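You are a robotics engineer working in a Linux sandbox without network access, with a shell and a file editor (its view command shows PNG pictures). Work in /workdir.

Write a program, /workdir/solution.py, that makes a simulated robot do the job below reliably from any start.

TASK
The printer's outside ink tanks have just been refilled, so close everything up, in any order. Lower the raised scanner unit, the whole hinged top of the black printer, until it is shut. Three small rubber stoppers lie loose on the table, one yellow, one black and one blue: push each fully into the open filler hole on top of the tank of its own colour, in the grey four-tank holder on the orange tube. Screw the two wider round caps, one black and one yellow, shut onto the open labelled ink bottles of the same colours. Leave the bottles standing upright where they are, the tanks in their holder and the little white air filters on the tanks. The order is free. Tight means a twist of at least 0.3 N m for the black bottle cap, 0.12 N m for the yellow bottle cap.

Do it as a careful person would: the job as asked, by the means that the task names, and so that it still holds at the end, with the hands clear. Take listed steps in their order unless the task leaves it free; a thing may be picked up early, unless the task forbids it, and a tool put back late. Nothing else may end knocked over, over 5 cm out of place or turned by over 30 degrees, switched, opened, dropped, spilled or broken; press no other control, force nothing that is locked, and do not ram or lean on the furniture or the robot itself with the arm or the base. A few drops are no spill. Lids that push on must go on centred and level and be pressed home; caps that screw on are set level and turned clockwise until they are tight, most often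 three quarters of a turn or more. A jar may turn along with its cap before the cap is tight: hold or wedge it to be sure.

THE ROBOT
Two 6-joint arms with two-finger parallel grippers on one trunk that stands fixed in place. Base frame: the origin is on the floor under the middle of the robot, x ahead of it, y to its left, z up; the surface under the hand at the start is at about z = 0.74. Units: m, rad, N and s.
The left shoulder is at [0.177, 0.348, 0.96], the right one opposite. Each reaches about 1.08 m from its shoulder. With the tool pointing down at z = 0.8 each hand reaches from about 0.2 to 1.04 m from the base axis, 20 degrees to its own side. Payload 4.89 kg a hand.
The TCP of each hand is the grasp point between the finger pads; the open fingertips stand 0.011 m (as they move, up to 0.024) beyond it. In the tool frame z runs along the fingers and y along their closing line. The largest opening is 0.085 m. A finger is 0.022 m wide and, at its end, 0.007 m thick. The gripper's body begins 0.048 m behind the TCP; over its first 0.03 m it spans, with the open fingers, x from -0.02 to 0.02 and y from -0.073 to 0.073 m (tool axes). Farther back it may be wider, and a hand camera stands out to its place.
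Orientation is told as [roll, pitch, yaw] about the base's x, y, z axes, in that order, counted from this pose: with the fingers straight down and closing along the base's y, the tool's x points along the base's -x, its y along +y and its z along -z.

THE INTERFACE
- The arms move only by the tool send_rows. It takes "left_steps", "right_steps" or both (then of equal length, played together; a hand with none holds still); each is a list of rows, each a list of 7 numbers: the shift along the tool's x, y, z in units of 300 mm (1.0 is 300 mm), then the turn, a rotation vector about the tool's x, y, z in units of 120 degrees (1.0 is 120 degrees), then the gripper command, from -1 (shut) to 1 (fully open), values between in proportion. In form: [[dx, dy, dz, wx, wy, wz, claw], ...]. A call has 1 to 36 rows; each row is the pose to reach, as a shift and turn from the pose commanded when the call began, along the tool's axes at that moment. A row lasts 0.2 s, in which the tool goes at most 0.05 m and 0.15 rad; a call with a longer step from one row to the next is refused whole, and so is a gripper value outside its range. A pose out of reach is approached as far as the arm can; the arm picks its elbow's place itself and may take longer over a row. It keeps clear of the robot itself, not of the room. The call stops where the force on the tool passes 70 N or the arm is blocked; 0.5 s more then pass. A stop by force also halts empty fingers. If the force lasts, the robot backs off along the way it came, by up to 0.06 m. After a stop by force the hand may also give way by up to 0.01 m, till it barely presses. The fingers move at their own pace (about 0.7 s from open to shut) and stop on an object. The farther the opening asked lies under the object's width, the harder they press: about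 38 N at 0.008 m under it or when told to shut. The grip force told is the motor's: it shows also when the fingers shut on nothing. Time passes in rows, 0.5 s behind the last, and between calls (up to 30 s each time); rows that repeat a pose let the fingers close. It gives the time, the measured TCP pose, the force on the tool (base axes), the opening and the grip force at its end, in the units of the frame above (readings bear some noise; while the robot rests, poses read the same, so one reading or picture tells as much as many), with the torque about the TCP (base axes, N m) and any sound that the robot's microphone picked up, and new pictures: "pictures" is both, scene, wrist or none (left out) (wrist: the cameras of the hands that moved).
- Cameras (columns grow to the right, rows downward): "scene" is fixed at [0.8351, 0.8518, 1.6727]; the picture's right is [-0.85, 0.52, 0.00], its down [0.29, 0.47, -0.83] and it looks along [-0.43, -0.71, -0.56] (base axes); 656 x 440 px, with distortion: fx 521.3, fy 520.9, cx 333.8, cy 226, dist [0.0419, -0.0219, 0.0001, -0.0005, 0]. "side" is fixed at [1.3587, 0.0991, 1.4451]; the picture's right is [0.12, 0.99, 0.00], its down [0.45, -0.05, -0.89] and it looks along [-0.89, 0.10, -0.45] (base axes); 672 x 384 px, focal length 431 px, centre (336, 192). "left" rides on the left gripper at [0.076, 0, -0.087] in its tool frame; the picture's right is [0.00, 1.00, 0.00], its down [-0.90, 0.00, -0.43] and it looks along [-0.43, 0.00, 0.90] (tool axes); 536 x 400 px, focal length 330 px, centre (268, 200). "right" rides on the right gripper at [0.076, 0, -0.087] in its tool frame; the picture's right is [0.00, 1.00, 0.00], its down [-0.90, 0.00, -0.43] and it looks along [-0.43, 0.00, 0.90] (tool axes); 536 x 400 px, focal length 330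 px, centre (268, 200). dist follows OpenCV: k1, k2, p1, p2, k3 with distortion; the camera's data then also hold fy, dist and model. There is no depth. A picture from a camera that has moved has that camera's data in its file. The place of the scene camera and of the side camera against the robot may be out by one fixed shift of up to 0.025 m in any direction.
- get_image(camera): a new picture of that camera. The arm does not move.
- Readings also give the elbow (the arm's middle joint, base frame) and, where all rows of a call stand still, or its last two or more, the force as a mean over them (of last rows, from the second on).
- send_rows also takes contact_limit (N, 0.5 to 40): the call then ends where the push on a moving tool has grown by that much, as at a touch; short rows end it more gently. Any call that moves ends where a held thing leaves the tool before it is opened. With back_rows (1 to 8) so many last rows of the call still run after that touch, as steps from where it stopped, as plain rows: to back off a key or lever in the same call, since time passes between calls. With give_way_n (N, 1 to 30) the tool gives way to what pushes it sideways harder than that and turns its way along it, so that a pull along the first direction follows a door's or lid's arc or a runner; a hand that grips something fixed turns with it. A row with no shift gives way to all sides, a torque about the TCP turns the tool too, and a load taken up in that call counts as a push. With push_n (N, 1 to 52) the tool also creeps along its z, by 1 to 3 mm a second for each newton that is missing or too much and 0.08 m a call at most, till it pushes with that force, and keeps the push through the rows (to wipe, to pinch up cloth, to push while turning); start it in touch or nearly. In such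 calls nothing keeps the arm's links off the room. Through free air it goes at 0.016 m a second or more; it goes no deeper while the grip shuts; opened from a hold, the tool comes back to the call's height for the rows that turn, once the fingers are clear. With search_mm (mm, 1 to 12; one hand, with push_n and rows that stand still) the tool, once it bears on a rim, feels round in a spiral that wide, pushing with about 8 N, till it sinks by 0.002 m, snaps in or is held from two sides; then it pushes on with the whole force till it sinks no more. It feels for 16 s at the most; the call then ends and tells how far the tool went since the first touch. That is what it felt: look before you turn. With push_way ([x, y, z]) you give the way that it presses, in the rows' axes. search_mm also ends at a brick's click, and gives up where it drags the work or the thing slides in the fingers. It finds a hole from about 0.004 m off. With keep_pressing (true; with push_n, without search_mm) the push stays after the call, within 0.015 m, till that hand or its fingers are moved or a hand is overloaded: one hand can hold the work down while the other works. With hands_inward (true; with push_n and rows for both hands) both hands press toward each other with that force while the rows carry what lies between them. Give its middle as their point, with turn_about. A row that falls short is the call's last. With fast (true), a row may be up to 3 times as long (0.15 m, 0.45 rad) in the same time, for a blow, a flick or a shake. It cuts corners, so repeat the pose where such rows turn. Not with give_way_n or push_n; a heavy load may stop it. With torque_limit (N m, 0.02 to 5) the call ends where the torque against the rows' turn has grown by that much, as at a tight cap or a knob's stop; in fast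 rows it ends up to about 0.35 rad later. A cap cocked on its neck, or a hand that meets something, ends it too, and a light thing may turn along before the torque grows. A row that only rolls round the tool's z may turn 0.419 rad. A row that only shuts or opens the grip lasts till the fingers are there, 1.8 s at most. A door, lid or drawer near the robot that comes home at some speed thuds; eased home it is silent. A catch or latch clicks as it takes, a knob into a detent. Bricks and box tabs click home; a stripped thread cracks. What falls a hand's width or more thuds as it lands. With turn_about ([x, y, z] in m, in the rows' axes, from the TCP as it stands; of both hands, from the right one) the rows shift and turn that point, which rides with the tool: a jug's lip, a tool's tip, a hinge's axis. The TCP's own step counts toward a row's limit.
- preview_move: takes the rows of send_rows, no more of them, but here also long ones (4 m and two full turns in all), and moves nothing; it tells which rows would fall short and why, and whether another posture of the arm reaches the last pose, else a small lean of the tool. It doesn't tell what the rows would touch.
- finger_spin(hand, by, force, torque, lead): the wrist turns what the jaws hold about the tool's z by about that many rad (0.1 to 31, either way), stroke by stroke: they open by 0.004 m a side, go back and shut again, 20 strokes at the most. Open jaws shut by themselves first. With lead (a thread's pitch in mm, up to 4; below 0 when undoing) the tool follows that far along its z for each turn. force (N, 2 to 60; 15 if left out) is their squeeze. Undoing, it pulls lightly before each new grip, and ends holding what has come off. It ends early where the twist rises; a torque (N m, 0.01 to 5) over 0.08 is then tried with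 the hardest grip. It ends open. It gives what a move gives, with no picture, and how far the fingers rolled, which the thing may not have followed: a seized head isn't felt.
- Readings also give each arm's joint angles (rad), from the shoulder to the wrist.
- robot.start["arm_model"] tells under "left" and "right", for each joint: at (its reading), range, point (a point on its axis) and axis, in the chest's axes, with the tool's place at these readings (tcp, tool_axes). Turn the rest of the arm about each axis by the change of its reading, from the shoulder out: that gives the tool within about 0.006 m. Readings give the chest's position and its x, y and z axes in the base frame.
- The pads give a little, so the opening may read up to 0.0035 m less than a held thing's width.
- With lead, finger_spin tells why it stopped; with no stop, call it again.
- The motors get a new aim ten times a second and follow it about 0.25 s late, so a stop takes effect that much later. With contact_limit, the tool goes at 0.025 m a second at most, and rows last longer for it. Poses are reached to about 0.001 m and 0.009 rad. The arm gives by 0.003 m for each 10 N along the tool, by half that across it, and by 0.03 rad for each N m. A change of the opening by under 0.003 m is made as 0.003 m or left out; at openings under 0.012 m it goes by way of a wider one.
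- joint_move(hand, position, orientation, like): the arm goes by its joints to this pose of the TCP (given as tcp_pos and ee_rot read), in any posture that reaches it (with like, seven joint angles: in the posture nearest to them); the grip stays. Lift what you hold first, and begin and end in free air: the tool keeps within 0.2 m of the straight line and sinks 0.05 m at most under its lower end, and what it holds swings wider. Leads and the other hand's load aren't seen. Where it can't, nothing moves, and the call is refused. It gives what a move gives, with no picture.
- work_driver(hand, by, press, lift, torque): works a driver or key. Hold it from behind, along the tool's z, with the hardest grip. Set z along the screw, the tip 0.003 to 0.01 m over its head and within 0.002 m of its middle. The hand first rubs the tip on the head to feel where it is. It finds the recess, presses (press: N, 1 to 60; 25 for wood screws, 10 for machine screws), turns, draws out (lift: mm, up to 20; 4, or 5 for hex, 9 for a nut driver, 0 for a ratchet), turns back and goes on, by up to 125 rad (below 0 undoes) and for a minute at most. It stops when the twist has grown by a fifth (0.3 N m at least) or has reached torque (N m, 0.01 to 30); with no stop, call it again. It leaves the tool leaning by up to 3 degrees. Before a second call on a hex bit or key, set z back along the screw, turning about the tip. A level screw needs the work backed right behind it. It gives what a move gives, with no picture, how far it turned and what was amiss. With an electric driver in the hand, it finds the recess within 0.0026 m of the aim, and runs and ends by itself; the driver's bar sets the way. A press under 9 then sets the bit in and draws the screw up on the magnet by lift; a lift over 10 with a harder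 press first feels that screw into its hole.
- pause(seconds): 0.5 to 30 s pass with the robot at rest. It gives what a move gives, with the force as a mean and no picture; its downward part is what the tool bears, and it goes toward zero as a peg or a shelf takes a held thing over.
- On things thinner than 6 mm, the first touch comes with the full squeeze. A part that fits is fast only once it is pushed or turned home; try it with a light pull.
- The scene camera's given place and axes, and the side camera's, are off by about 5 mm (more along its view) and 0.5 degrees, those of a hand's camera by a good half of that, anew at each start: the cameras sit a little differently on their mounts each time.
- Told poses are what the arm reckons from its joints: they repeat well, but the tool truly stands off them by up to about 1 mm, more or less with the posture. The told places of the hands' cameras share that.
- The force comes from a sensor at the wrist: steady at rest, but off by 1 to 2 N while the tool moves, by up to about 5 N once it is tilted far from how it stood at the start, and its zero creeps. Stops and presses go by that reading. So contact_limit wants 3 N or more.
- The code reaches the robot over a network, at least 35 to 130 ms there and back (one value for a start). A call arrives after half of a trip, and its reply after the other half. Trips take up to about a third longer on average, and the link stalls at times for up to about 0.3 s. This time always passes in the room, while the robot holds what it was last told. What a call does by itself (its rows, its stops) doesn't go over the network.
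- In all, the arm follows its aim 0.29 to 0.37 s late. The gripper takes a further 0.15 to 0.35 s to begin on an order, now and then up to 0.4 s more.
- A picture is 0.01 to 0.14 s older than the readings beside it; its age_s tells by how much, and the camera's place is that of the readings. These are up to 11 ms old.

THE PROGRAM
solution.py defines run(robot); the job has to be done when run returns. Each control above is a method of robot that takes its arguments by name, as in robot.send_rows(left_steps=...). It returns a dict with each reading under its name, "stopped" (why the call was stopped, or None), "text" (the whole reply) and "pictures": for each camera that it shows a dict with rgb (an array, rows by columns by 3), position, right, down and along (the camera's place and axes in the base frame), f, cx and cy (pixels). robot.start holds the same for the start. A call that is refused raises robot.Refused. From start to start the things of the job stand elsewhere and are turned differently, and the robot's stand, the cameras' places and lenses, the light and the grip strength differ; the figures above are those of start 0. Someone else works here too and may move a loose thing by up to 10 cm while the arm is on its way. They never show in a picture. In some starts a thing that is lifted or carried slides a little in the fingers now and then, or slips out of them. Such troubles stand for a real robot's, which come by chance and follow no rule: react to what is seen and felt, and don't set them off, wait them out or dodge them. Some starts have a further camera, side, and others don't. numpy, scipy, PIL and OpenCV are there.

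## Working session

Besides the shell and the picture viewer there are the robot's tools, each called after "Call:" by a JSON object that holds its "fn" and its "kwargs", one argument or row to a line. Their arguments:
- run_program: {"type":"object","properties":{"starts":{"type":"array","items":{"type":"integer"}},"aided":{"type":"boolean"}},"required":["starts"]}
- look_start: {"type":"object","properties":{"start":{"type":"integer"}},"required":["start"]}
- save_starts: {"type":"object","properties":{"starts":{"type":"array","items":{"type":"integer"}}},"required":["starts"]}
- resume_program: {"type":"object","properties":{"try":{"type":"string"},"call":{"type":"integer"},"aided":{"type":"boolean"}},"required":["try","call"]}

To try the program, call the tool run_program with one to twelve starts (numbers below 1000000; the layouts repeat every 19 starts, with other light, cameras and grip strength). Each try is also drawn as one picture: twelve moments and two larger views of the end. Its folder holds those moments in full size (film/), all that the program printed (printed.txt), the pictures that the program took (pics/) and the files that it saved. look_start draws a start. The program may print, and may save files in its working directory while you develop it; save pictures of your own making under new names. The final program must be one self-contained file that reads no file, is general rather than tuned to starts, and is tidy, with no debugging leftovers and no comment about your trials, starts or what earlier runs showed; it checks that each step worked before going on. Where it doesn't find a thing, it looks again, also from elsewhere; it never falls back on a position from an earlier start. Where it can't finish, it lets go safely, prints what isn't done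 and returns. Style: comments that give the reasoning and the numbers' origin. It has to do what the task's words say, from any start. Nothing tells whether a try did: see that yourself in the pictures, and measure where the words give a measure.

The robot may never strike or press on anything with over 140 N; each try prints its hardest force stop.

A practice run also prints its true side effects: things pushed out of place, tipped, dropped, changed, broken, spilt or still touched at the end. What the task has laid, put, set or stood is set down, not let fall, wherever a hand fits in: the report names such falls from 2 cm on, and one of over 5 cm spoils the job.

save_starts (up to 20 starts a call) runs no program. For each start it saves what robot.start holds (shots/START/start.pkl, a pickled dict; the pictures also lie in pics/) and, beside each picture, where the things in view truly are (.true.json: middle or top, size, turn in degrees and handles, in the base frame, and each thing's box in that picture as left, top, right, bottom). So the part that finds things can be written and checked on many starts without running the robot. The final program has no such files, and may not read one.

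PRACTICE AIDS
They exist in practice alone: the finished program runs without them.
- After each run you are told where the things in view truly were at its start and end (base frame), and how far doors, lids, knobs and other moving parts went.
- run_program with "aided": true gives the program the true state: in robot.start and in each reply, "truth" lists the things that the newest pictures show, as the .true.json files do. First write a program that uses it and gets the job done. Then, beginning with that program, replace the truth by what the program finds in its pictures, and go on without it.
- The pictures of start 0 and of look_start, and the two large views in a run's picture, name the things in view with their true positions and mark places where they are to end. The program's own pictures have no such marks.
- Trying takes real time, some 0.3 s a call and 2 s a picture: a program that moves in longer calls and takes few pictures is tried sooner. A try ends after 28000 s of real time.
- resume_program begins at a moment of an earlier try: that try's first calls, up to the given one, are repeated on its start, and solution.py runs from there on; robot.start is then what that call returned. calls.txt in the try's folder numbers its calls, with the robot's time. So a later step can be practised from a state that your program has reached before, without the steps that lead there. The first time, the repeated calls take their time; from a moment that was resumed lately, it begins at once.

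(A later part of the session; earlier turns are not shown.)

View /workdir/v/a.png

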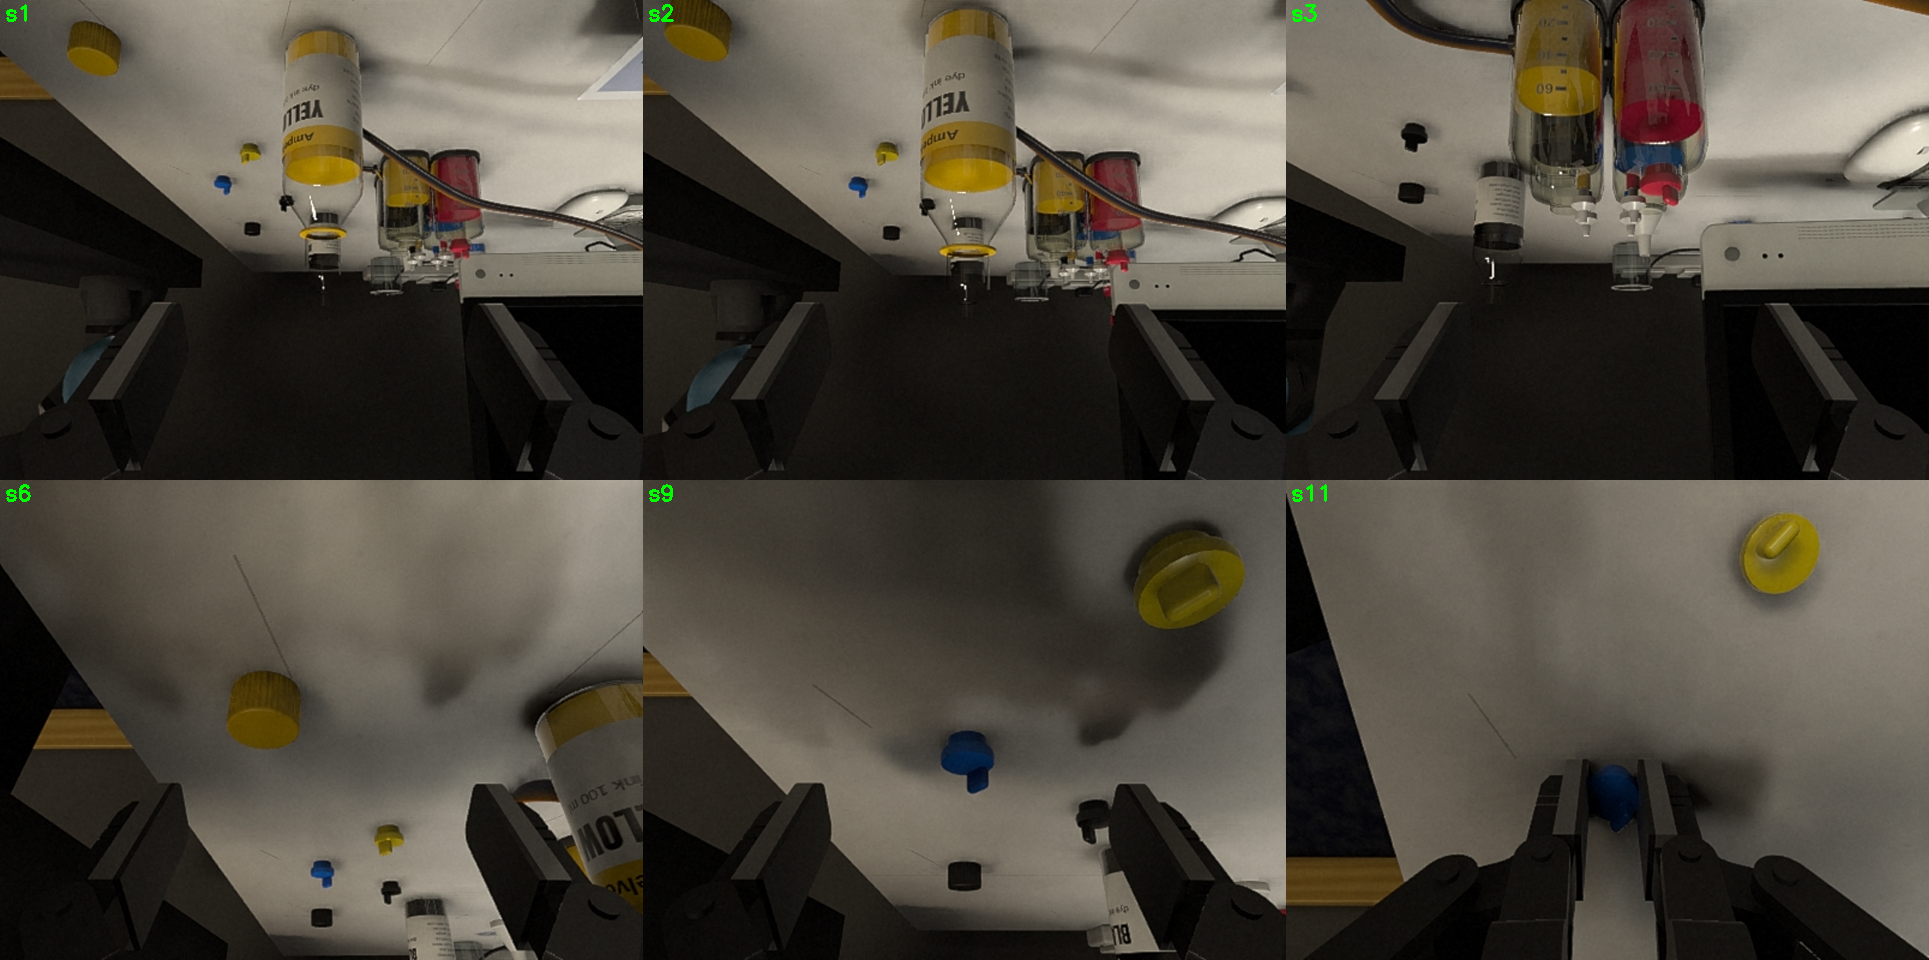

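View /workdir/v/b.png

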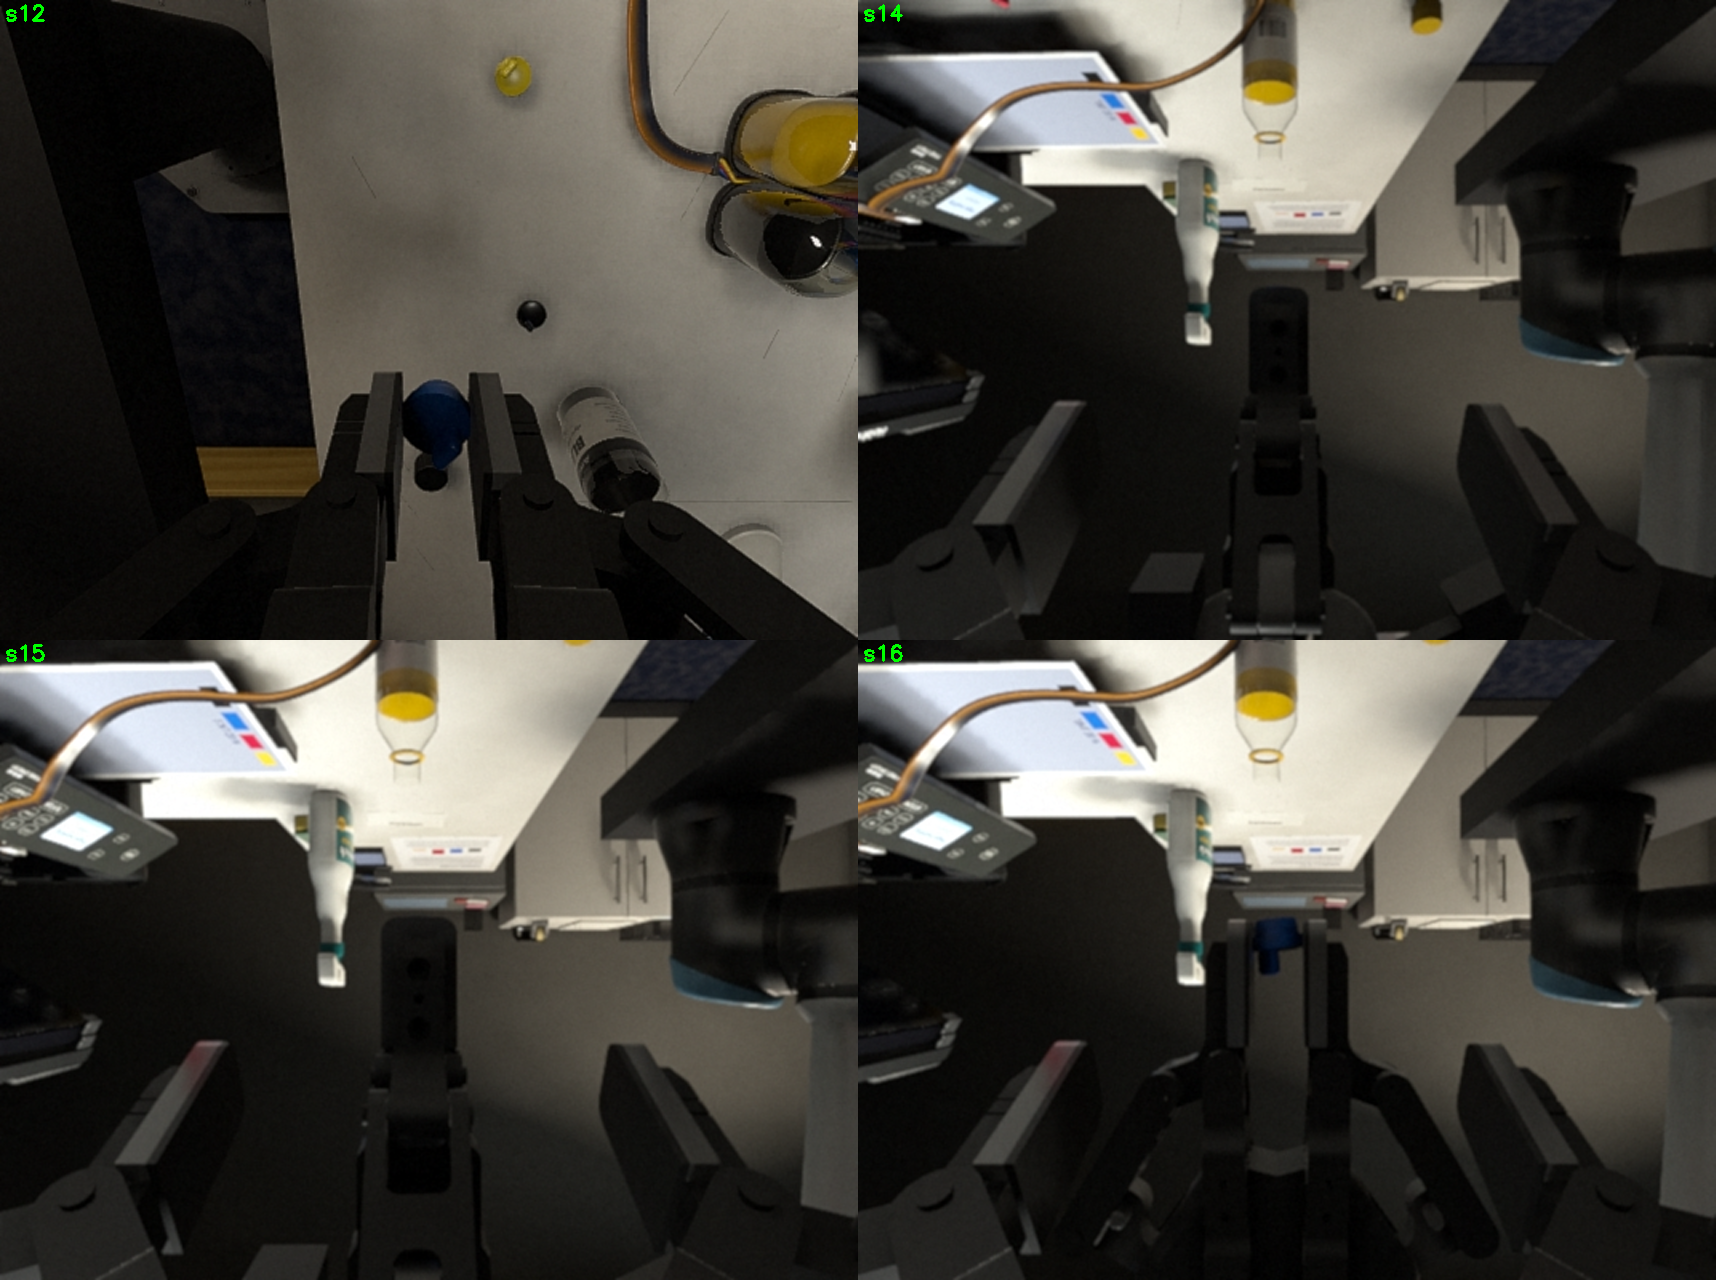

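```bash
cd /workdir; cat > dev/base.py <<'E'
import numpy as np, cv2, pickle, os, sys, time
from scipy.spatial.transform import Rotation as Rot
np.set_printoptions(precision=4,suppress=True,linewidth=200)
R0 = np.diag([-1.0, 1.0, -1.0])
def rpy2R(rpy): return Rot.from_euler('xyz', rpy).as_matrix() @ R0
def R2rpy(R): return Rot.from_matrix(R @ R0.T).as_euler('xyz')
def Rz(a): return Rot.from_euler('z', a).as_matrix()
def Ry(a): return Rot.from_euler('y', a).as_matrix()
def Rx(a): return Rot.from_euler('x', a).as_matrix()
def cl(w): return min(1,w/0.085*2-1)
class Dev:
    def __init__(s, robot):
        s.r=robot; s.st=dict(robot.start); s.claw={h:cl(s.st[h+'_opening']) for h in ('left','right')}
        s.cmd={h:s.pose(h) for h in ('left','right')}
    def pose(s,h): return np.array(s.st[h+'_tcp_pos']), rpy2R(s.st[h+'_ee_rot'])
    def upd(s,o):
        s.st.update(o); return o
    def sync(s,h): s.cmd[h]=s.pose(h)
    def show(s,h,tag='',q=False):
        o=s.st
        print(tag,h[0],'t',o['clock'],'p',o[h+'_tcp_pos'],'r',o[h+'_ee_rot'],'F',o[h+'_wrist_force'],'T',o[h+'_wrist_torque'],'op',o[h+'_opening'],o[h+'_finger_force'],o[h+'_joint angles'] if q else '',o['stopped'] or '')
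    def say(s):
        keep=[l for l in s.st['text'].split('\n') if not l.startswith(('left_','right_','chest','clock'))]
        print('   >>',' | '.join(keep))
    def move(s,h,p=None,R=None,claw=None,step=0.045,astep=0.14,hold=0,**kw):
        while True:
            p0,Ra=s.cmd[h]
            p=p0 if p is None else np.array(p,float); R=Ra if R is None else R
            if claw is not None: s.claw[h]=claw
            d=Ra.T@(p-p0); w=Rot.from_matrix(Ra.T@R).as_rotvec()
            n=max(1,int(np.ceil(max(np.linalg.norm(d)/step,np.linalg.norm(w)/astep))))
            m=min(n,36-hold)
            rows=[list(d*k/n/0.3)+list(w*k/n/np.radians(120))+[s.claw[h]] for k in range(1,m+1)]
            rows+= [rows[-1]]*hold
            rows=[[float(x) for x in r] for r in rows]
            o=s.upd(s.r.send_rows(**{h+'_steps':rows},**kw))
            s.cmd[h]=(p0+Ra@d*m/n, Ra@Rot.from_rotvec(w*m/n).as_matrix())
            if o['stopped'] or 'push_n' in kw or 'give_way_n' in kw or np.linalg.norm(s.pose(h)[0]-s.cmd[h][0])>0.012: s.sync(h)
            if m==n or o['stopped']: return o
    def fine(s,h,p,R,n=3):
        for i in range(n):
            pm,Rm=s.pose(h); e=np.array(p)-pm; E=R@Rm.T
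            if np.linalg.norm(e)<0.0003 and Rot.from_matrix(E).magnitude()<0.004: break
            s.move(h,s.cmd[h][0]+e,E@s.cmd[h][1])
            s.show(h,'fine')
    def pic(s,cam,tag):
        o=s.r.get_image(camera=cam); s.upd(o)
        p=o['pictures'][cam]
        pickle.dump(dict(pic=p,st={k:v for k,v in o.items() if k!='pictures'}),open(f'x_{tag}.pkl','wb'))
        return p
    def true(s,*names):
        for t in s.st.get('truth',[]):
            if any(n in t['name'] for n in names): print('     T',t)
    def lookat(s,h,tgt,dist,yaw=0,pitch=0,roll=0):
        R=Rz(yaw)@Ry(pitch)@Rx(roll)@R0
        al=R@np.array([-0.43,0,0.903]); c=np.array(tgt)-dist*al
        p=c-R@np.array([0.076,0,-0.087])
        return s.move(h,p,R)
E
cat > dev/e3.py <<'E'
def run(robot):
    d=Dev(robot); h='left'
    d.move('right',[0.33,-0.45,1.2],R0)
    d.move(h,[0.40,0.3,1.1],R0)
    for name,src,dst,yaw,off in (('cyan',(0.33,-0.05),(0.5525,-0.0525),-np.pi/4,0),('yellow',(0.37,0.02),(0.5075,-0.0075),-np.pi/4,0.001),('black',(0.39,-0.11),(0.5075,-0.0525),np.pi/4,0.002)):
        Rg=R0
        d.move(h,[*src,0.92],Rg,claw=cl(0.03))
        d.move(h,[*src,0.7675],Rg); d.show(h,'down'); d.fine(h,[*src,0.7675],Rg); d.pic(h,name+'0')
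        d.move(h,claw=cl(0.012)); d.show(h,'grip'); d.pic(h,name+'1'); d.true(name+' tank st')
        d.move(h,[*src,0.92]); 
        R=Rz(yaw)@R0
        d.move(h,[*dst,0.92],R); d.pic(h,name+'2'); d.true(name+' tank st')
        dst=np.array(dst)+[off,0]
        d.move(h,[*dst,0.854],R); d.show(h,'above'); d.fine(h,[*dst,0.854],R); d.pic(h,name+'3'); d.true(name+' tank st')
        c=d.cmd[h][0].copy()
        for k in range(1,20):
            d.move(h,c-[0,0,0.001*k],hold=1); d.show(h,'  %d'%k); d.say()
            if d.st[h+'_wrist_force'][2]>20: break
        d.pic(h,name+'4'); d.true(name,'holder')
        d.move(h,claw=cl(0.028)); d.show(h,'open'); d.say()
        d.move(h,[*dst,0.88]); d.pic(h,name+'5'); d.true(name,'holder')
        d.move(h,[*dst,0.92]);
E
cat dev/base.py dev/e3.py > solution.py
```

```text
(no output)
```

Call:
{"fn": "run_program", "kwargs": {
  "starts": [0],
  "aided": true
}}

```text
start 0: the program ran to its end; ended at 122 s after 120 calls; force stops 0; side effects: none; picture: runs/004_start0/film.png
truly, at the start (base frame, m): scanner unit middle [0.954, 0.239, 0.987], turned to 31.3 degrees (shut 0.0, open 50.0); cyan tank stopper middle [0.33, -0.05, 0.748], turned -90.0 degrees; cyan ink tank middle [0.552, -0.052, 0.782], turned -90.0 degrees; yellow tank stopper middle [0.37, 0.02, 0.748], turned -90.0 degrees; yellow ink tank middle [0.508, -0.008, 0.782], turned -90.0 degrees; black tank stopper middle [0.39, -0.11, 0.748], turned -90.0 degrees; black ink tank middle [0.507, -0.052, 0.782], turned -90.0 degrees; black ink bottle middle [0.435, -0.183, 0.801], turned -84.0 degrees; yellow ink bottle middle [0.431, 0.138, 0.801], turned -127.0 degrees; spray bottle trigger middle [0.555, 0.587, 0.965],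 turned to -0.0 degrees (shut 0.0, open 20.0)
truly, at the end (base frame, m): scanner unit middle [0.954, 0.239, 0.987], turned to 31.3 degrees (shut 0.0, open 50.0); cyan tank stopper middle [0.552, -0.052, 0.826], turned -123.0 degrees; cyan ink tank middle [0.553, -0.052, 0.782], turned -89.0 degrees; yellow tank stopper middle [0.509, -0.008, 0.826], turned -132.0 degrees; yellow ink tank middle [0.509, -0.007, 0.782], turned -90.0 degrees; black tank stopper middle [0.509, -0.053, 0.826], turned -46.0 degrees; black ink tank middle [0.509, -0.053, 0.782], turned -90.0 degrees; black ink bottle middle [0.435, -0.183, 0.801], turned -84.0 degrees; yellow ink bottle middle [0.431, 0.138, 0.801], turned -127.0 degrees; air filter middle [0.52, -0.043, 0.83], turned -90.0 degrees; air filter middle [0.541, -0.042, 0.83], turned -89.0 degrees; air filter middle [0.52, -0.017, 0.83], turned -90.0 degrees; air filter middle [0.541, -0.018, 0.83], turned -90.0 degrees; magenta tank stopper middle [0.553, -0.008, 0.825], turned -90.0 degrees; magenta ink tank middle [0.553, -0.008, 0.782], turned -90.0 degrees; ink tank holder middle [0.53, -0.03, 0.746], turned -90.0 degrees
truly, parts that move: scanner unit turns from 0 (shut) to 50 (open) degrees: 31.3 at the start, 31.3 to 31.3 on the way, 31.3 at the end; spray bottle trigger turns from 0 (shut) to 20 (open) degrees: -0 at the start, -0 to -0 on the way, -0 at the end; scan key slides from 0 (shut) to 1 (open) mm: -0 at the start, -0 to -0 on the way, -0 at the end; power key slides from 0 (shut) to 1 (open) mm: -0 at the start, -0 to -0 on the way, -0 at the end; copy key slides from 0 (shut) to 1 (open) mm: -0 at the start, -0 to -0 on the way, -0 at the end; computer power button slides from 0 (shut) to 2 (open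) mm: -0 at the start, -0 to -0 on the way, -0 at the end
.11, 0.01] op 0.0181 20.0  
   >> left joints allow a turn about the tool's z of: [4.363, -1.571]
  14 l t 114.0 p [0.5096, -0.0532, 0.8448] r [0.009, 0.003, 0.791] F [-1.7, 2.5, 12.2] T [0.01, 0.16, 0.0] op 0.0181 20.4  
   >> left joints allow a turn about the tool's z of: [4.363, -1.571]
  15 l t 115.1 p [0.5096, -0.0532, 0.8448] r [0.009, 0.003, 0.791] F [-2.4, 3.1, 14.6] T [0.03, 0.16, 0.01] op 0.0181 20.1  
   >> left joints allow a turn about the tool's z of: [4.363, -1.571]
  16 l t 116.2 p [0.5096, -0.0532, 0.8447] r [0.009, 0.003, 0.791] F [-3.0, 3.4, 16.9] T [0.07, 0.18, 0.01] op 0.0181 20.8  
   >> left joints allow a turn about the tool's z of: [4.363, -1.571]
  17 l t 117.2 p [0.5097, -0.0532, 0.8447] r [0.009, 0.003, 0.791] F [-3.4, 3.5, 19.0] T [0.12, 0.21, 0.01] op 0.0181 20.5  
   >> left joints allow a turn about the tool's z of: [4.363, -1.571]
  18 l t 118.2 p [0.5097, -0.0533, 0.8447] r [0.01, 0.004, 0.791] F [-3.9, 4.1, 20.9] T [0.13, 0.25, 0.02] op 0.0181 20.2  
   >> left joints allow a turn about the tool's z of: [4.363, -1.571]
     T {'name': 'black tank stopper', 'centre': [0.509, -0.054, 0.828], 'size': [0.018, 0.018, 0.017], 'yaw': -47.0, 'tilt': 5, 'foot_top_z': [0.818, 0.837]}
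     T {'name': 'black ink tank', 'centre': [0.509, -0.053, 0.782], 'size': [0.041, 0.041, 0.078], 'yaw': -90.0, 'tilt': 0, 'foot_top_z': [0.743, 0.821]}
     T {'name': 'black ink bottle', 'centre': [0.435, -0.183, 0.801], 'size': [0.042, 0.042, 0.123], 'yaw': -84.0, 'tilt': 0, 'foot_top_z': [0.74, 0.863]}
     T {'name': 'ink tank holder', 'centre': [0.53, -0.03, 0.746], 'size': [0.089, 0.09, 0.012], 'yaw': -90.0, 'tilt': 0, 'foot_top_z': [0.74, 0.752]}
open l t 120.4 p [0.5095, -0.0532, 0.845] r [0.01, 0.004, 0.791] F [-0.1, 0.2, 0.4] T [-0.04, -0.01, 0.01] op 0.0275 0.0  
   >> left joints allow a turn about the tool's z of: [4.363, -1.571]
     T {'name': 'black tank stopper', 'centre': [0.509, -0.053, 0.826], 'size': [0.018, 0.018, 0.017], 'yaw': -46.0, 'tilt': 0, 'foot_top_z': [0.818, 0.835]}
     T {'name': 'black ink tank', 'centre': [0.509, -0.053, 0.782], 'size': [0.041, 0.041, 0.078], 'yaw': -90.0, 'tilt': 0, 'foot_top_z': [0.743, 0.822]}
     T {'name': 'black ink bottle', 'centre': [0.435, -0.183, 0.801], 'size': [0.042, 0.042, 0.123], 'yaw': -84.0, 'tilt': 0, 'foot_top_z': [0.74, 0.863]}
     T {'name': 'ink tank holder', 'centre': [0.53, -0.03, 0.746], 'size': [0.089, 0.09, 0.012], 'yaw': -90.0, 'tilt': 0, 'foot_top_z': [0.74, 0.752]}
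```

```bash
cd /workdir; R=$(ls -d runs/* | tail -1); cut -c1-220 $R/printed.txt | grep -v '>> *$'
```

```text
down l t 9.8 p [0.3303, -0.0499, 0.7683] r [0.002, 0.0, 0.002] F [0.2, 0.2, 0.6] T [-0.04, 0.04, 0.01] op 0.03 0.1  
fine l t 10.7 p [0.3305, -0.0498, 0.7671] r [0.002, 0.0, 0.002] F [0.1, 0.1, 0.6] T [-0.01, 0.03, 0.02] op 0.03 0.1  
fine l t 12.4 p [0.329, -0.0502, 0.767] r [0.002, 0.0, 0.002] F [0.4, 0.1, 0.4] T [-0.01, 0.07, 0.0] op 0.03 0.1  
fine l t 13.2 p [0.3305, -0.0501, 0.7684] r [-0.007, 0.003, -0.009] F [0.4, 0.2, 0.2] T [-0.03, 0.07, -0.01] op 0.03 0.0  
grip l t 15.2 p [0.3306, -0.05, 0.7683] r [-0.005, 0.003, -0.009] F [0.2, 0.1, 0.2] T [-0.02, 0.03, -0.01] op 0.0172 18.6  
     T {'name': 'cyan tank stopper', 'centre': [0.33, -0.05, 0.749], 'size': [0.018, 0.018, 0.017], 'yaw': -90.0, 'tilt': 4, 'foot_top_z': [0.74, 0.758]}
     T {'name': 'cyan tank stopper', 'centre': [0.552, -0.052, 0.902], 'size': [0.018, 0.018, 0.017], 'yaw': -122.0, 'tilt': 6, 'foot_top_z': [0.892, 0.911]}
above l t 19.6 p [0.5525, -0.0527, 0.8542] r [-0.004, -0.004, -0.78] F [-0.2, 0.3, 0.7] T [-0.05, -0.02, 0.01] op 0.0176 20.0  
fine l t 20.5 p [0.5524, -0.0528, 0.8541] r [0.005, 0.0, -0.791] F [0.2, 0.4, 0.4] T [-0.05, 0.03, 0.01] op 0.0181 21.2  
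fine l t 21.4 p [0.5525, -0.0527, 0.8541] r [0.005, 0.0, -0.789] F [0.3, 0.4, 0.4] T [-0.06, 0.04, 0.01] op 0.0181 21.6  
fine l t 22.2 p [0.5525, -0.0525, 0.8539] r [-0.005, 0.007, -0.78] F [-0.1, 0.3, 0.3] T [-0.03, -0.01, 0.0] op 0.0181 21.7  
     T {'name': 'cyan tank stopper', 'centre': [0.552, -0.051, 0.835], 'size': [0.018, 0.018, 0.017], 'yaw': -122.0, 'tilt': 6, 'foot_top_z': [0.826, 0.845]}
  1 l t 23.3 p [0.5527, -0.0525, 0.8531] r [-0.005, 0.007, -0.782] F [0.0, 0.3, 0.5] T [-0.04, 0.01, 0.01] op 0.0181 22.0  
   >> left joints allow a turn about the tool's z of: [2.793, -3.142]
  2 l t 24.4 p [0.5527, -0.0524, 0.852] r [-0.005, 0.007, -0.78] F [-0.3, 0.4, 1.0] T [-0.06, -0.03, 0.02] op 0.0181 21.9  
   >> left joints allow a turn about the tool's z of: [2.793, -3.142]
  3 l t 25.5 p [0.5524, -0.0525, 0.851] r [-0.005, 0.005, -0.78] F [0.0, 0.2, 1.0] T [-0.05, -0.01, 0.02] op 0.0181 22.0  
   >> left joints allow a turn about the tool's z of: [2.793, -3.142]
  4 l t 26.5 p [0.5527, -0.0524, 0.8502] r [-0.005, 0.005, -0.78] F [0.1, 0.3, 0.6] T [-0.05, -0.01, 0.01] op 0.0181 21.0  
   >> left joints allow a turn about the tool's z of: [2.793, -3.142]
  5 l t 27.6 p [0.5528, -0.0527, 0.849] r [-0.005, 0.005, -0.78] F [0.2, 0.1, 0.6] T [-0.04, 0.01, 0.02] op 0.0181 21.6  
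   >> left joints allow a turn about the tool's z of: [2.793, -3.142]
  6 l t 28.6 p [0.5528, -0.0526, 0.8481] r [-0.005, 0.005, -0.78] F [0.1, -0.1, 0.6] T [-0.01, 0.0, 0.02] op 0.0181 21.7  
   >> left joints allow a turn about the tool's z of: [2.793, -3.142]
  7 l t 29.7 p [0.5528, -0.0528, 0.8472] r [-0.005, 0.005, -0.782] F [-0.1, 0.1, 0.7] T [-0.04, -0.02, 0.01] op 0.0181 22.2  
   >> left joints allow a turn about the tool's z of: [2.793, -3.142]
  8 l t 30.8 p [0.5519, -0.0521, 0.8462] r [-0.005, 0.005, -0.782] F [0.0, -0.2, 0.7] T [0.01, -0.02, 0.02] op 0.0181 21.9  
   >> left joints allow a turn about the tool's z of: [2.793, -3.142]
  9 l t 32.0 p [0.552, -0.0524, 0.8457] r [-0.005, 0.005, -0.78] F [0.2, -0.2, 1.4] T [-0.03, -0.01, 0.02] op 0.0181 21.3  
   >> left joints allow a turn about the tool's z of: [2.793, -3.142]
  10 l t 33.0 p [0.5523, -0.0523, 0.8454] r [-0.005, 0.005, -0.782] F [0.2, -1.0, 2.8] T [0.0, 0.03, 0.02] op 0.0181 21.3  
   >> left joints allow a turn about the tool's z of: [2.793, -3.142]
  11 l t 34.1 p [0.5526, -0.0523, 0.8447] r [-0.007, 0.006, -0.782] F [-0.5, -1.4, 4.6] T [-0.05, -0.03, 0.02] op 0.0181 21.5  
   >> left joints allow a turn about the tool's z of: [2.793, -3.142]
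  12 l t 35.2 p [0.5526, -0.0524, 0.8446] r [-0.007, 0.006, -0.782] F [-1.2, 0.2, 7.6] T [-0.02, 0.04, 0.01] op 0.0181 21.4  
   >> left joints allow a turn about the tool's z of: [2.793, -3.142]
  13 l t 36.2 p [0.5526, -0.0524, 0.8446] r [-0.007, 0.006, -0.782] F [-1.8, 1.0, 9.6] T [-0.06, 0.06, 0.0] op 0.0181 21.6  
   >> left joints allow a turn about the tool's z of: [2.793, -3.142]
  14 l t 37.3 p [0.5526, -0.0524, 0.8445] r [-0.007, 0.006, -0.782] F [-2.4, 1.2, 11.7] T [-0.02, 0.05, -0.01] op 0.0181 21.7  
   >> left joints allow a turn about the tool's z of: [2.793, -3.142]
  15 l t 38.3 p [0.5526, -0.0524, 0.8445] r [-0.007, 0.006, -0.782] F [-2.8, 1.7, 14.4] T [-0.03, 0.11, -0.01] op 0.0181 21.1  
   >> left joints allow a turn about the tool's z of: [2.793, -3.142]
  16 l t 39.4 p [0.5527, -0.0525, 0.8445] r [-0.009, 0.006, -0.782] F [-3.1, 2.1, 16.3] T [-0.03, 0.12, -0.01] op 0.0181 21.6  
   >> left joints allow a turn about the tool's z of: [2.793, -3.142]
  17 l t 40.5 p [0.5526, -0.0524, 0.8444] r [-0.007, 0.002, -0.782] F [-1.3, 0.9, 17.6] T [-0.08, 0.07, -0.01] op 0.0181 22.2  
   >> left joints allow a turn about the tool's z of: [2.793, -3.142]
  18 l t 41.5 p [0.5526, -0.0524, 0.8444] r [-0.007, 0.002, -0.782] F [-1.1, 0.7, 17.9] T [-0.04, 0.09, -0.01] op 0.0181 21.8  
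   >> left joints allow a turn about the tool's z of: [2.793, -3.142]
  19 l t 42.6 p [0.5526, -0.0524, 0.8444] r [-0.007, 0.002, -0.782] F [-2.3, 1.5, 22.3] T [-0.01, 0.14, -0.03] op 0.0181 21.8  
   >> left joints allow a turn about the tool's z of: [2.793, -3.142]
     T {'name': 'cyan tank stopper', 'centre': [0.552, -0.051, 0.826], 'size': [0.018, 0.018, 0.017], 'yaw': -122.0, 'tilt': 6, 'foot_top_z': [0.816, 0.835]}
     T {'name': 'cyan ink tank', 'centre': [0.552, -0.052, 0.782], 'size': [0.041, 0.041, 0.078], 'yaw': -90.0, 'tilt': 0, 'foot_top_z': [0.743, 0.821]}
     T {'name': 'ink tank holder', 'centre': [0.53, -0.03, 0.746], 'size': [0.089, 0.09, 0.012], 'yaw': -90.0, 'tilt': 0, 'foot_top_z': [0.74, 0.752]}
open l t 44.7 p [0.5525, -0.0523, 0.8451] r [-0.007, 0.002, -0.782] F [-0.2, 0.2, 0.4] T [-0.03, -0.02, 0.01] op 0.0279 0.0  
   >> left joints allow a turn about the tool's z of: [2.793, -3.142]
     T {'name': 'cyan tank stopper', 'centre': [0.552, -0.051, 0.826], 'size': [0.018, 0.018, 0.017], 'yaw': -123.0, 'tilt': 0, 'foot_top_z': [0.818, 0.835]}
     T {'name': 'cyan ink tank', 'centre': [0.552, -0.051, 0.782], 'size': [0.041, 0.041, 0.078], 'yaw': -89.0, 'tilt': 0, 'foot_top_z': [0.743, 0.822]}
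down l t 50.0 p [0.3696, 0.0199, 0.7679] r [0.0, 0.003, -0.004] F [0.4, 0.0, 0.5] T [-0.01, 0.05, 0.02] op 0.0309 0.1  
fine l t 50.9 p [0.3704, 0.0194, 0.7671] r [-0.002, 0.002, 0.006] F [0.2, -0.2, 0.9] T [0.01, 0.02, 0.02] op 0.0309 0.1  
fine l t 51.7 p [0.3702, 0.0209, 0.7679] r [0.007, -0.004, -0.002] F [0.0, 0.1, 0.3] T [-0.02, 0.01, 0.0] op 0.0309 0.0  
fine l t 52.6 p [0.3696, 0.0201, 0.7668] r [-0.005, -0.005, -0.001] F [0.1, 0.1, 0.4] T [-0.02, 0.04, 0.01] op 0.0309 0.0  
grip l t 54.5 p [0.3696, 0.0201, 0.7671] r [-0.005, -0.005, -0.001] F [-0.1, 0.2, 0.5] T [-0.04, -0.01, 0.0] op 0.0172 18.3  
     T {'name': 'yellow tank stopper', 'centre': [0.37, 0.02, 0.749], 'size': [0.018, 0.018, 0.017], 'yaw': -90.0, 'tilt': 5, 'foot_top_z': [0.74, 0.758]}
     T {'name': 'yellow tank stopper', 'centre': [0.508, -0.007, 0.901], 'size': [0.018, 0.018, 0.017], 'yaw': -135.0, 'tilt': 5, 'foot_top_z': [0.892, 0.911]}
above l t 59.0 p [0.5077, -0.0076, 0.8539] r [0.003, 0.002, -0.784] F [0.2, -0.1, 0.9] T [0.0, 0.03, 0.01] op 0.0181 20.5  
fine l t 59.9 p [0.5091, -0.0072, 0.8539] r [-0.005, 0.0, -0.784] F [0.0, 0.1, 0.4] T [-0.02, 0.0, 0.01] op 0.0181 22.0  
fine l t 60.7 p [0.5086, -0.0082, 0.8549] r [0.004, 0.002, -0.792] F [-0.3, 0.1, 0.2] T [-0.02, -0.05, 0.02] op 0.0181 21.1  
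fine l t 61.6 p [0.5084, -0.0068, 0.8539] r [-0.006, 0.0, -0.78] F [0.1, 0.2, 0.5] T [-0.04, 0.01, 0.01] op 0.0181 21.6  
     T {'name': 'yellow tank stopper', 'centre': [0.509, -0.006, 0.836], 'size': [0.018, 0.018, 0.017], 'yaw': -135.0, 'tilt': 5, 'foot_top_z': [0.826, 0.845]}
  1 l t 62.7 p [0.5084, -0.0066, 0.8528] r [-0.006, 0.0, -0.781] F [0.3, 0.1, 0.6] T [-0.02, 0.04, 0.01] op 0.0181 21.1  
   >> left joints allow a turn about the tool's z of: [2.793, -3.142]
  2 l t 63.8 p [0.5083, -0.0067, 0.8518] r [-0.006, 0.0, -0.781] F [0.4, -0.1, 0.3] T [0.0, 0.06, 0.0] op 0.0181 21.7  
   >> left joints allow a turn about the tool's z of: [2.793, -3.142]
  3 l t 64.8 p [0.5084, -0.0068, 0.8508] r [-0.006, 0.0, -0.781] F [0.6, -0.1, 0.6] T [0.0, 0.1, 0.01] op 0.0181 21.3  
   >> left joints allow a turn about the tool's z of: [2.793, -3.142]
  4 l t 65.9 p [0.5084, -0.0066, 0.8498] r [-0.006, 0.0, -0.781] F [0.2, -0.2, 0.6] T [0.03, 0.04, 0.01] op 0.0181 21.3  
   >> left joints allow a turn about the tool's z of: [2.793, -3.142]
  5 l t 66.9 p [0.5085, -0.0066, 0.8487] r [-0.006, 0.0, -0.781] F [0.0, 0.0, 0.6] T [-0.01, 0.01, 0.01] op 0.0181 21.2  
   >> left joints allow a turn about the tool's z of: [2.793, -3.142]
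  6 l t 68.0 p [0.5085, -0.0066, 0.8479] r [-0.006, 0.0, -0.781] F [0.2, -0.2, 0.7] T [0.02, 0.03, 0.02] op 0.0181 21.7  
   >> left joints allow a turn about the tool's z of: [2.793, -3.142]
  7 l t 69.0 p [0.5086, -0.0066, 0.8476] r [-0.006, 0.0, -0.781] F [0.2, -0.1, 2.5] T [0.02, 0.04, 0.02] op 0.0181 21.2  
   >> left joints allow a turn about the tool's z of: [2.793, -3.142]
  8 l t 70.1 p [0.5085, -0.0068, 0.8474] r [-0.006, -0.002, -0.781] F [0.1, -0.2, 4.9] T [0.01, 0.04, 0.02] op 0.0181 21.7  
   >> left joints allow a turn about the tool's z of: [2.793, -3.142]
  9 l t 71.2 p [0.5087, -0.007, 0.8472] r [-0.006, -0.002, -0.781] F [-0.3, 0.4, 7.2] T [-0.01, 0.03, 0.02] op 0.0181 21.6  
   >> left joints allow a turn about the tool's z of: [2.793, -3.142]
  10 l t 72.2 p [0.5089, -0.0073, 0.8469] r [-0.004, -0.003, -0.782] F [-0.6, 0.2, 9.3] T [0.05, 0.05, 0.02] op 0.0181 21.6  
   >> left joints allow a turn about the tool's z of: [2.793, -3.142]
  11 l t 73.3 p [0.5082, -0.0073, 0.8447] r [-0.007, 0.0, -0.782] F [-1.2, 0.8, 6.5] T [-0.06, 0.06, 0.0] op 0.0181 21.2  
   >> left joints allow a turn about the tool's z of: [2.793, -3.142]
  12 l t 74.4 p [0.5082, -0.0073, 0.8447] r [-0.007, -0.002, -0.782] F [-1.3, 1.0, 8.4] T [-0.04, 0.03, 0.01] op 0.0181 21.2  
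   >> left joints allow a turn about the tool's z of: [2.793, -3.142]
  13 l t 75.4 p [0.5082, -0.0073, 0.8447] r [-0.007, -0.002, -0.782] F [-1.6, 1.4, 10.8] T [-0.04, 0.07, 0.01] op 0.0181 21.6  
   >> left joints allow a turn about the tool's z of: [2.793, -3.142]
  14 l t 76.5 p [0.5083, -0.0073, 0.8446] r [-0.007, -0.002, -0.782] F [-2.0, 1.8, 12.7] T [-0.04, 0.09, 0.0] op 0.0181 21.8  
   >> left joints allow a turn about the tool's z of: [2.793, -3.142]
  15 l t 77.5 p [0.5083, -0.0074, 0.8446] r [-0.007, -0.002, -0.782] F [-2.3, 2.1, 15.0] T [-0.03, 0.09, -0.01] op 0.0181 21.2  
   >> left joints allow a turn about the tool's z of: [2.793, -3.142]
  16 l t 78.6 p [0.5085, -0.0074, 0.8446] r [-0.007, -0.002, -0.782] F [-2.7, 2.5, 17.4] T [-0.07, 0.12, -0.01] op 0.0181 21.6  
   >> left joints allow a turn about the tool's z of: [2.793, -3.142]
  17 l t 79.7 p [0.5085, -0.0075, 0.8445] r [-0.007, -0.002, -0.782] F [-1.3, 0.1, 12.0] T [-0.19, 0.22, 0.02] op 0.0181 21.4  
   >> left joints allow a turn about the tool's z of: [2.793, -3.142]
  18 l t 80.7 p [0.5086, -0.0076, 0.8445] r [-0.007, -0.003, -0.782] F [-3.1, 2.3, 20.8] T [-0.04, 0.23, -0.02] op 0.0181 21.7  
   >> left joints allow a turn about the tool's z of: [2.793, -3.142]
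     T {'name': 'yellow tank stopper', 'centre': [0.509, -0.008, 0.826], 'size': [0.018, 0.018, 0.017], 'yaw': -135.0, 'tilt': 6, 'foot_top_z': [0.817, 0.836]}
     T {'name': 'yellow ink tank', 'centre': [0.509, -0.007, 0.782], 'size': [0.041, 0.041, 0.078], 'yaw': -90.0, 'tilt': 0, 'foot_top_z': [0.743, 0.822]}
     T {'name': 'yellow ink bottle', 'centre': [0.431, 0.138, 0.801], 'size': [0.042, 0.042, 0.123], 'yaw': -127.0, 'tilt': 0, 'foot_top_z': [0.74, 0.863]}
     T {'name': 'ink tank holder', 'centre': [0.53, -0.03, 0.746], 'size': [0.089, 0.09, 0.012], 'yaw': -90.0, 'tilt': 0, 'foot_top_z': [0.74, 0.752]}
open l t 82.5 p [0.5095, -0.0081, 0.8445] r [-0.007, 0.0, -0.782] F [0.1, 0.1, 0.1] T [-0.02, 0.02, 0.01] op 0.0275 0.0  
   >> left joints allow a turn about the tool's z of: [2.793, -3.142]
     T {'name': 'yellow tank stopper', 'centre': [0.509, -0.008, 0.826], 'size': [0.018, 0.018, 0.017], 'yaw': -132.0, 'tilt': 0, 'foot_top_z': [0.818, 0.835]}
     T {'name': 'yellow ink tank', 'centre': [0.509, -0.007, 0.782], 'size': [0.041, 0.041, 0.078], 'yaw': -90.0, 'tilt': 0, 'foot_top_z': [0.743, 0.822]}
     T {'name': 'yellow ink bottle', 'centre': [0.431, 0.138, 0.801], 'size': [0.042, 0.042, 0.123], 'yaw': -127.0, 'tilt': 0, 'foot_top_z': [0.74, 0.863]}
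     T {'name': 'ink tank holder', 'centre': [0.53, -0.03, 0.746], 'size': [0.089, 0.09, 0.012], 'yaw': -90.0, 'tilt': 0, 'foot_top_z': [0.74, 0.752]}
down l t 87.6 p [0.3893, -0.1101, 0.7676] r [0.004, 0.002, 0.004] F [0.6, 0.1, 0.6] T [-0.03, 0.1, 0.01] op 0.0309 0.0  
fine l t 88.4 p [0.3906, -0.1098, 0.7679] r [-0.003, -0.007, -0.005] F [-0.3, 0.1, 0.1] T [-0.04, -0.04, 0.01] op 0.0309 0.0  
fine l t 89.3 p [0.3901, -0.1106, 0.7669] r [-0.004, 0.007, 0.003] F [0.3, 0.3, 0.0] T [-0.06, 0.04, 0.02] op 0.0309 0.0  
fine l t 90.1 p [0.3905, -0.1098, 0.7676] r [0.006, 0.0, 0.002] F [-0.1, 0.2, 0.1] T [-0.03, -0.01, 0.02] op 0.0309 0.0  
grip l t 91.5 p [0.3905, -0.1098, 0.7675] r [0.006, 0.0, 0.002] F [0.3, 0.2, 0.2] T [-0.03, 0.04, 0.02] op 0.0172 14.9  
     T {'name': 'black tank stopper', 'centre': [0.39, -0.11, 0.751], 'size': [0.018, 0.018, 0.017], 'yaw': -92.0, 'tilt': 5, 'foot_top_z': [0.741, 0.76]}
     T {'name': 'black tank stopper', 'centre': [0.507, -0.054, 0.903], 'size': [0.018, 0.018, 0.017], 'yaw': -47.0, 'tilt': 5, 'foot_top_z': [0.894, 0.913]}
above l t 96.0 p [0.509, -0.0532, 0.8543] r [-0.002, 0.002, 0.782] F [0.0, 0.0, 0.7] T [-0.02, 0.01, 0.02] op 0.0181 17.4  
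fine l t 97.4 p [0.5097, -0.0522, 0.8542] r [0.0, -0.007, 0.79] F [-0.3, 0.1, 0.4] T [-0.03, -0.04, 0.02] op 0.0181 20.9  
fine l t 98.3 p [0.5097, -0.0521, 0.8541] r [-0.002, 0.004, 0.782] F [0.2, 0.1, 0.2] T [-0.02, 0.01, 0.02] op 0.0181 20.0  
fine l t 99.1 p [0.5092, -0.0529, 0.8532] r [-0.002, 0.002, 0.782] F [0.3, 0.0, 0.0] T [-0.01, 0.05, 0.02] op 0.0181 20.7  
     T {'name': 'black tank stopper', 'centre': [0.509, -0.054, 0.836], 'size': [0.018, 0.018, 0.017], 'yaw': -48.0, 'tilt': 5, 'foot_top_z': [0.827, 0.845]}
  1 l t 100.3 p [0.5092, -0.0529, 0.8532] r [-0.002, 0.002, 0.782] F [0.2, 0.2, 0.1] T [-0.03, 0.02, 0.01] op 0.0181 20.5  
   >> left joints allow a turn about the tool's z of: [4.363, -1.571]
  2 l t 101.3 p [0.5092, -0.0529, 0.8522] r [-0.002, 0.002, 0.782] F [0.5, 0.1, 0.1] T [-0.01, 0.06, 0.02] op 0.0181 20.5  
   >> left joints allow a turn about the tool's z of: [4.363, -1.571]
  3 l t 102.4 p [0.509, -0.0529, 0.8511] r [-0.002, 0.002, 0.782] F [0.2, 0.1, 0.5] T [-0.02, 0.03, 0.02] op 0.0181 20.5  
   >> left joints allow a turn about the tool's z of: [4.363, -1.571]
  4 l t 103.4 p [0.5092, -0.0531, 0.85] r [-0.002, 0.002, 0.782] F [0.3, -0.2, 0.5] T [0.02, 0.04, 0.02] op 0.0181 20.5  
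   >> left joints allow a turn about the tool's z of: [4.363, -1.571]
  5 l t 104.5 p [0.509, -0.0528, 0.8492] r [-0.002, 0.002, 0.782] F [-0.2, 0.3, 0.2] T [-0.05, -0.03, 0.02] op 0.0181 20.3  
   >> left joints allow a turn about the tool's z of: [4.363, -1.571]
  6 l t 105.5 p [0.5093, -0.0531, 0.8481] r [-0.002, 0.002, 0.782] F [-0.2, 0.1, 0.6] T [-0.03, -0.03, 0.02] op 0.0181 20.2  
   >> left joints allow a turn about the tool's z of: [4.363, -1.571]
  7 l t 106.6 p [0.5093, -0.0531, 0.847] r [-0.002, 0.002, 0.782] F [0.1, -0.1, 0.6] T [0.0, 0.0, 0.02] op 0.0181 20.5  
   >> left joints allow a turn about the tool's z of: [4.363, -1.571]
  8 l t 107.7 p [0.5093, -0.053, 0.8461] r [0.007, 0.005, 0.791] F [0.2, 0.5, 0.5] T [-0.06, 0.02, 0.02] op 0.0181 20.1  
   >> left joints allow a turn about the tool's z of: [4.363, -1.571]
  9 l t 108.7 p [0.509, -0.0529, 0.845] r [0.007, 0.003, 0.791] F [-0.1, 0.7, 2.0] T [0.01, 0.04, 0.01] op 0.0181 20.4  
   >> left joints allow a turn about the tool's z of: [4.363, -1.571]
  10 l t 109.8 p [0.509, -0.0528, 0.845] r [0.007, 0.003, 0.791] F [-0.1, 0.8, 3.2] T [-0.01, 0.04, 0.01] op 0.0181 20.2  
   >> left joints allow a turn about the tool's z of: [4.363, -1.571]
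  11 l t 110.9 p [0.5089, -0.0527, 0.8449] r [0.009, 0.003, 0.791] F [-0.9, 1.3, 4.8] T [0.01, 0.03, 0.01] op 0.0181 20.0  
   >> left joints allow a turn about the tool's z of: [4.363, -1.571]
  12 l t 111.9 p [0.5097, -0.0532, 0.8452] r [0.009, 0.003, 0.791] F [-1.6, 1.9, 9.8] T [0.04, 0.12, 0.02] op 0.0181 20.5  
   >> left joints allow a turn about the tool's z of: [4.363, -1.571]
  13 l t 113.0 p [0.5096, -0.0532, 0.8449] r [0.007, 0.003, 0.791] F [-1.3, 2.1, 9.9] T [-0.01, 0.11, 0.01] op 0.0181 20.0  
   >> left joints allow a turn about the tool's z of: [4.363, -1.571]
  14 l t 114.0 p [0.5096, -0.0532, 0.8448] r [0.009, 0.003, 0.791] F [-1.7, 2.5, 12.2] T [0.01, 0.16, 0.0] op 0.0181 20.4  
   >> left joints allow a turn about the tool's z of: [4.363, -1.571]
  15 l t 115.1 p [0.5096, -0.0532, 0.8448] r [0.009, 0.003, 0.791] F [-2.4, 3.1, 14.6] T [0.03, 0.16, 0.01] op 0.0181 20.1  
   >> left joints allow a turn about the tool's z of: [4.363, -1.571]
  16 l t 116.2 p [0.5096, -0.0532, 0.8447] r [0.009, 0.003, 0.791] F [-3.0, 3.4, 16.9] T [0.07, 0.18, 0.01] op 0.0181 20.8  
   >> left joints allow a turn about the tool's z of: [4.363, -1.571]
  17 l t 117.2 p [0.5097, -0.0532, 0.8447] r [0.009, 0.003, 0.791] F [-3.4, 3.5, 19.0] T [0.12, 0.21, 0.01] op 0.0181 20.5  
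   >> left joints allow a turn about the tool's z of: [4.363, -1.571]
  18 l t 118.2 p [0.5097, -0.0533, 0.8447] r [0.01, 0.004, 0.791] F [-3.9, 4.1, 20.9] T [0.13, 0.25, 0.02] op 0.0181 20.2  
   >> left joints allow a turn about the tool's z of: [4.363, -1.571]
     T {'name': 'black tank stopper', 'centre': [0.509, -0.054, 0.828], 'size': [0.018, 0.018, 0.017], 'yaw': -47.0, 'tilt': 5, 'foot_top_z': [0.818, 0.837]}
     T {'name': 'black ink tank', 'centre': [0.509, -0.053, 0.782], 'size': [0.041, 0.041, 0.078], 'yaw': -90.0, 'tilt': 0, 'foot_top_z': [0.743, 0.821]}
     T {'name': 'black ink bottle', 'centre': [0.435, -0.183, 0.801], 'size': [0.042, 0.042, 0.123], 'yaw': -84.0, 'tilt': 0, 'foot_top_z': [0.74, 0.863]}
     T {'name': 'ink tank holder', 'centre': [0.53, -0.03, 0.746], 'size': [0.089, 0.09, 0.012], 'yaw': -90.0, 'tilt': 0, 'foot_top_z': [0.74, 0.752]}
open l t 120.4 p [0.5095, -0.0532, 0.845] r [0.01, 0.004, 0.791] F [-0.1, 0.2, 0.4] T [-0.04, -0.01, 0.01] op 0.0275 0.0  
   >> left joints allow a turn about the tool's z of: [4.363, -1.571]
     T {'name': 'black tank stopper', 'centre': [0.509, -0.053, 0.826], 'size': [0.018, 0.018, 0.017], 'yaw': -46.0, 'tilt': 0, 'foot_top_z': [0.818, 0.835]}
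     T {'name': 'black ink tank', 'centre': [0.509, -0.053, 0.782], 'size': [0.041, 0.041, 0.078], 'yaw': -90.0, 'tilt': 0, 'foot_top_z': [0.743, 0.822]}
     T {'name': 'black ink bottle', 'centre': [0.435, -0.183, 0.801], 'size': [0.042, 0.042, 0.123], 'yaw': -84.0, 'tilt': 0, 'foot_top_z': [0.74, 0.863]}
     T {'name': 'ink tank holder', 'centre': [0.53, -0.03, 0.746], 'size': [0.089, 0.09, 0.012], 'yaw': -90.0, 'tilt': 0, 'foot_top_z': [0.74, 0.752]}
```

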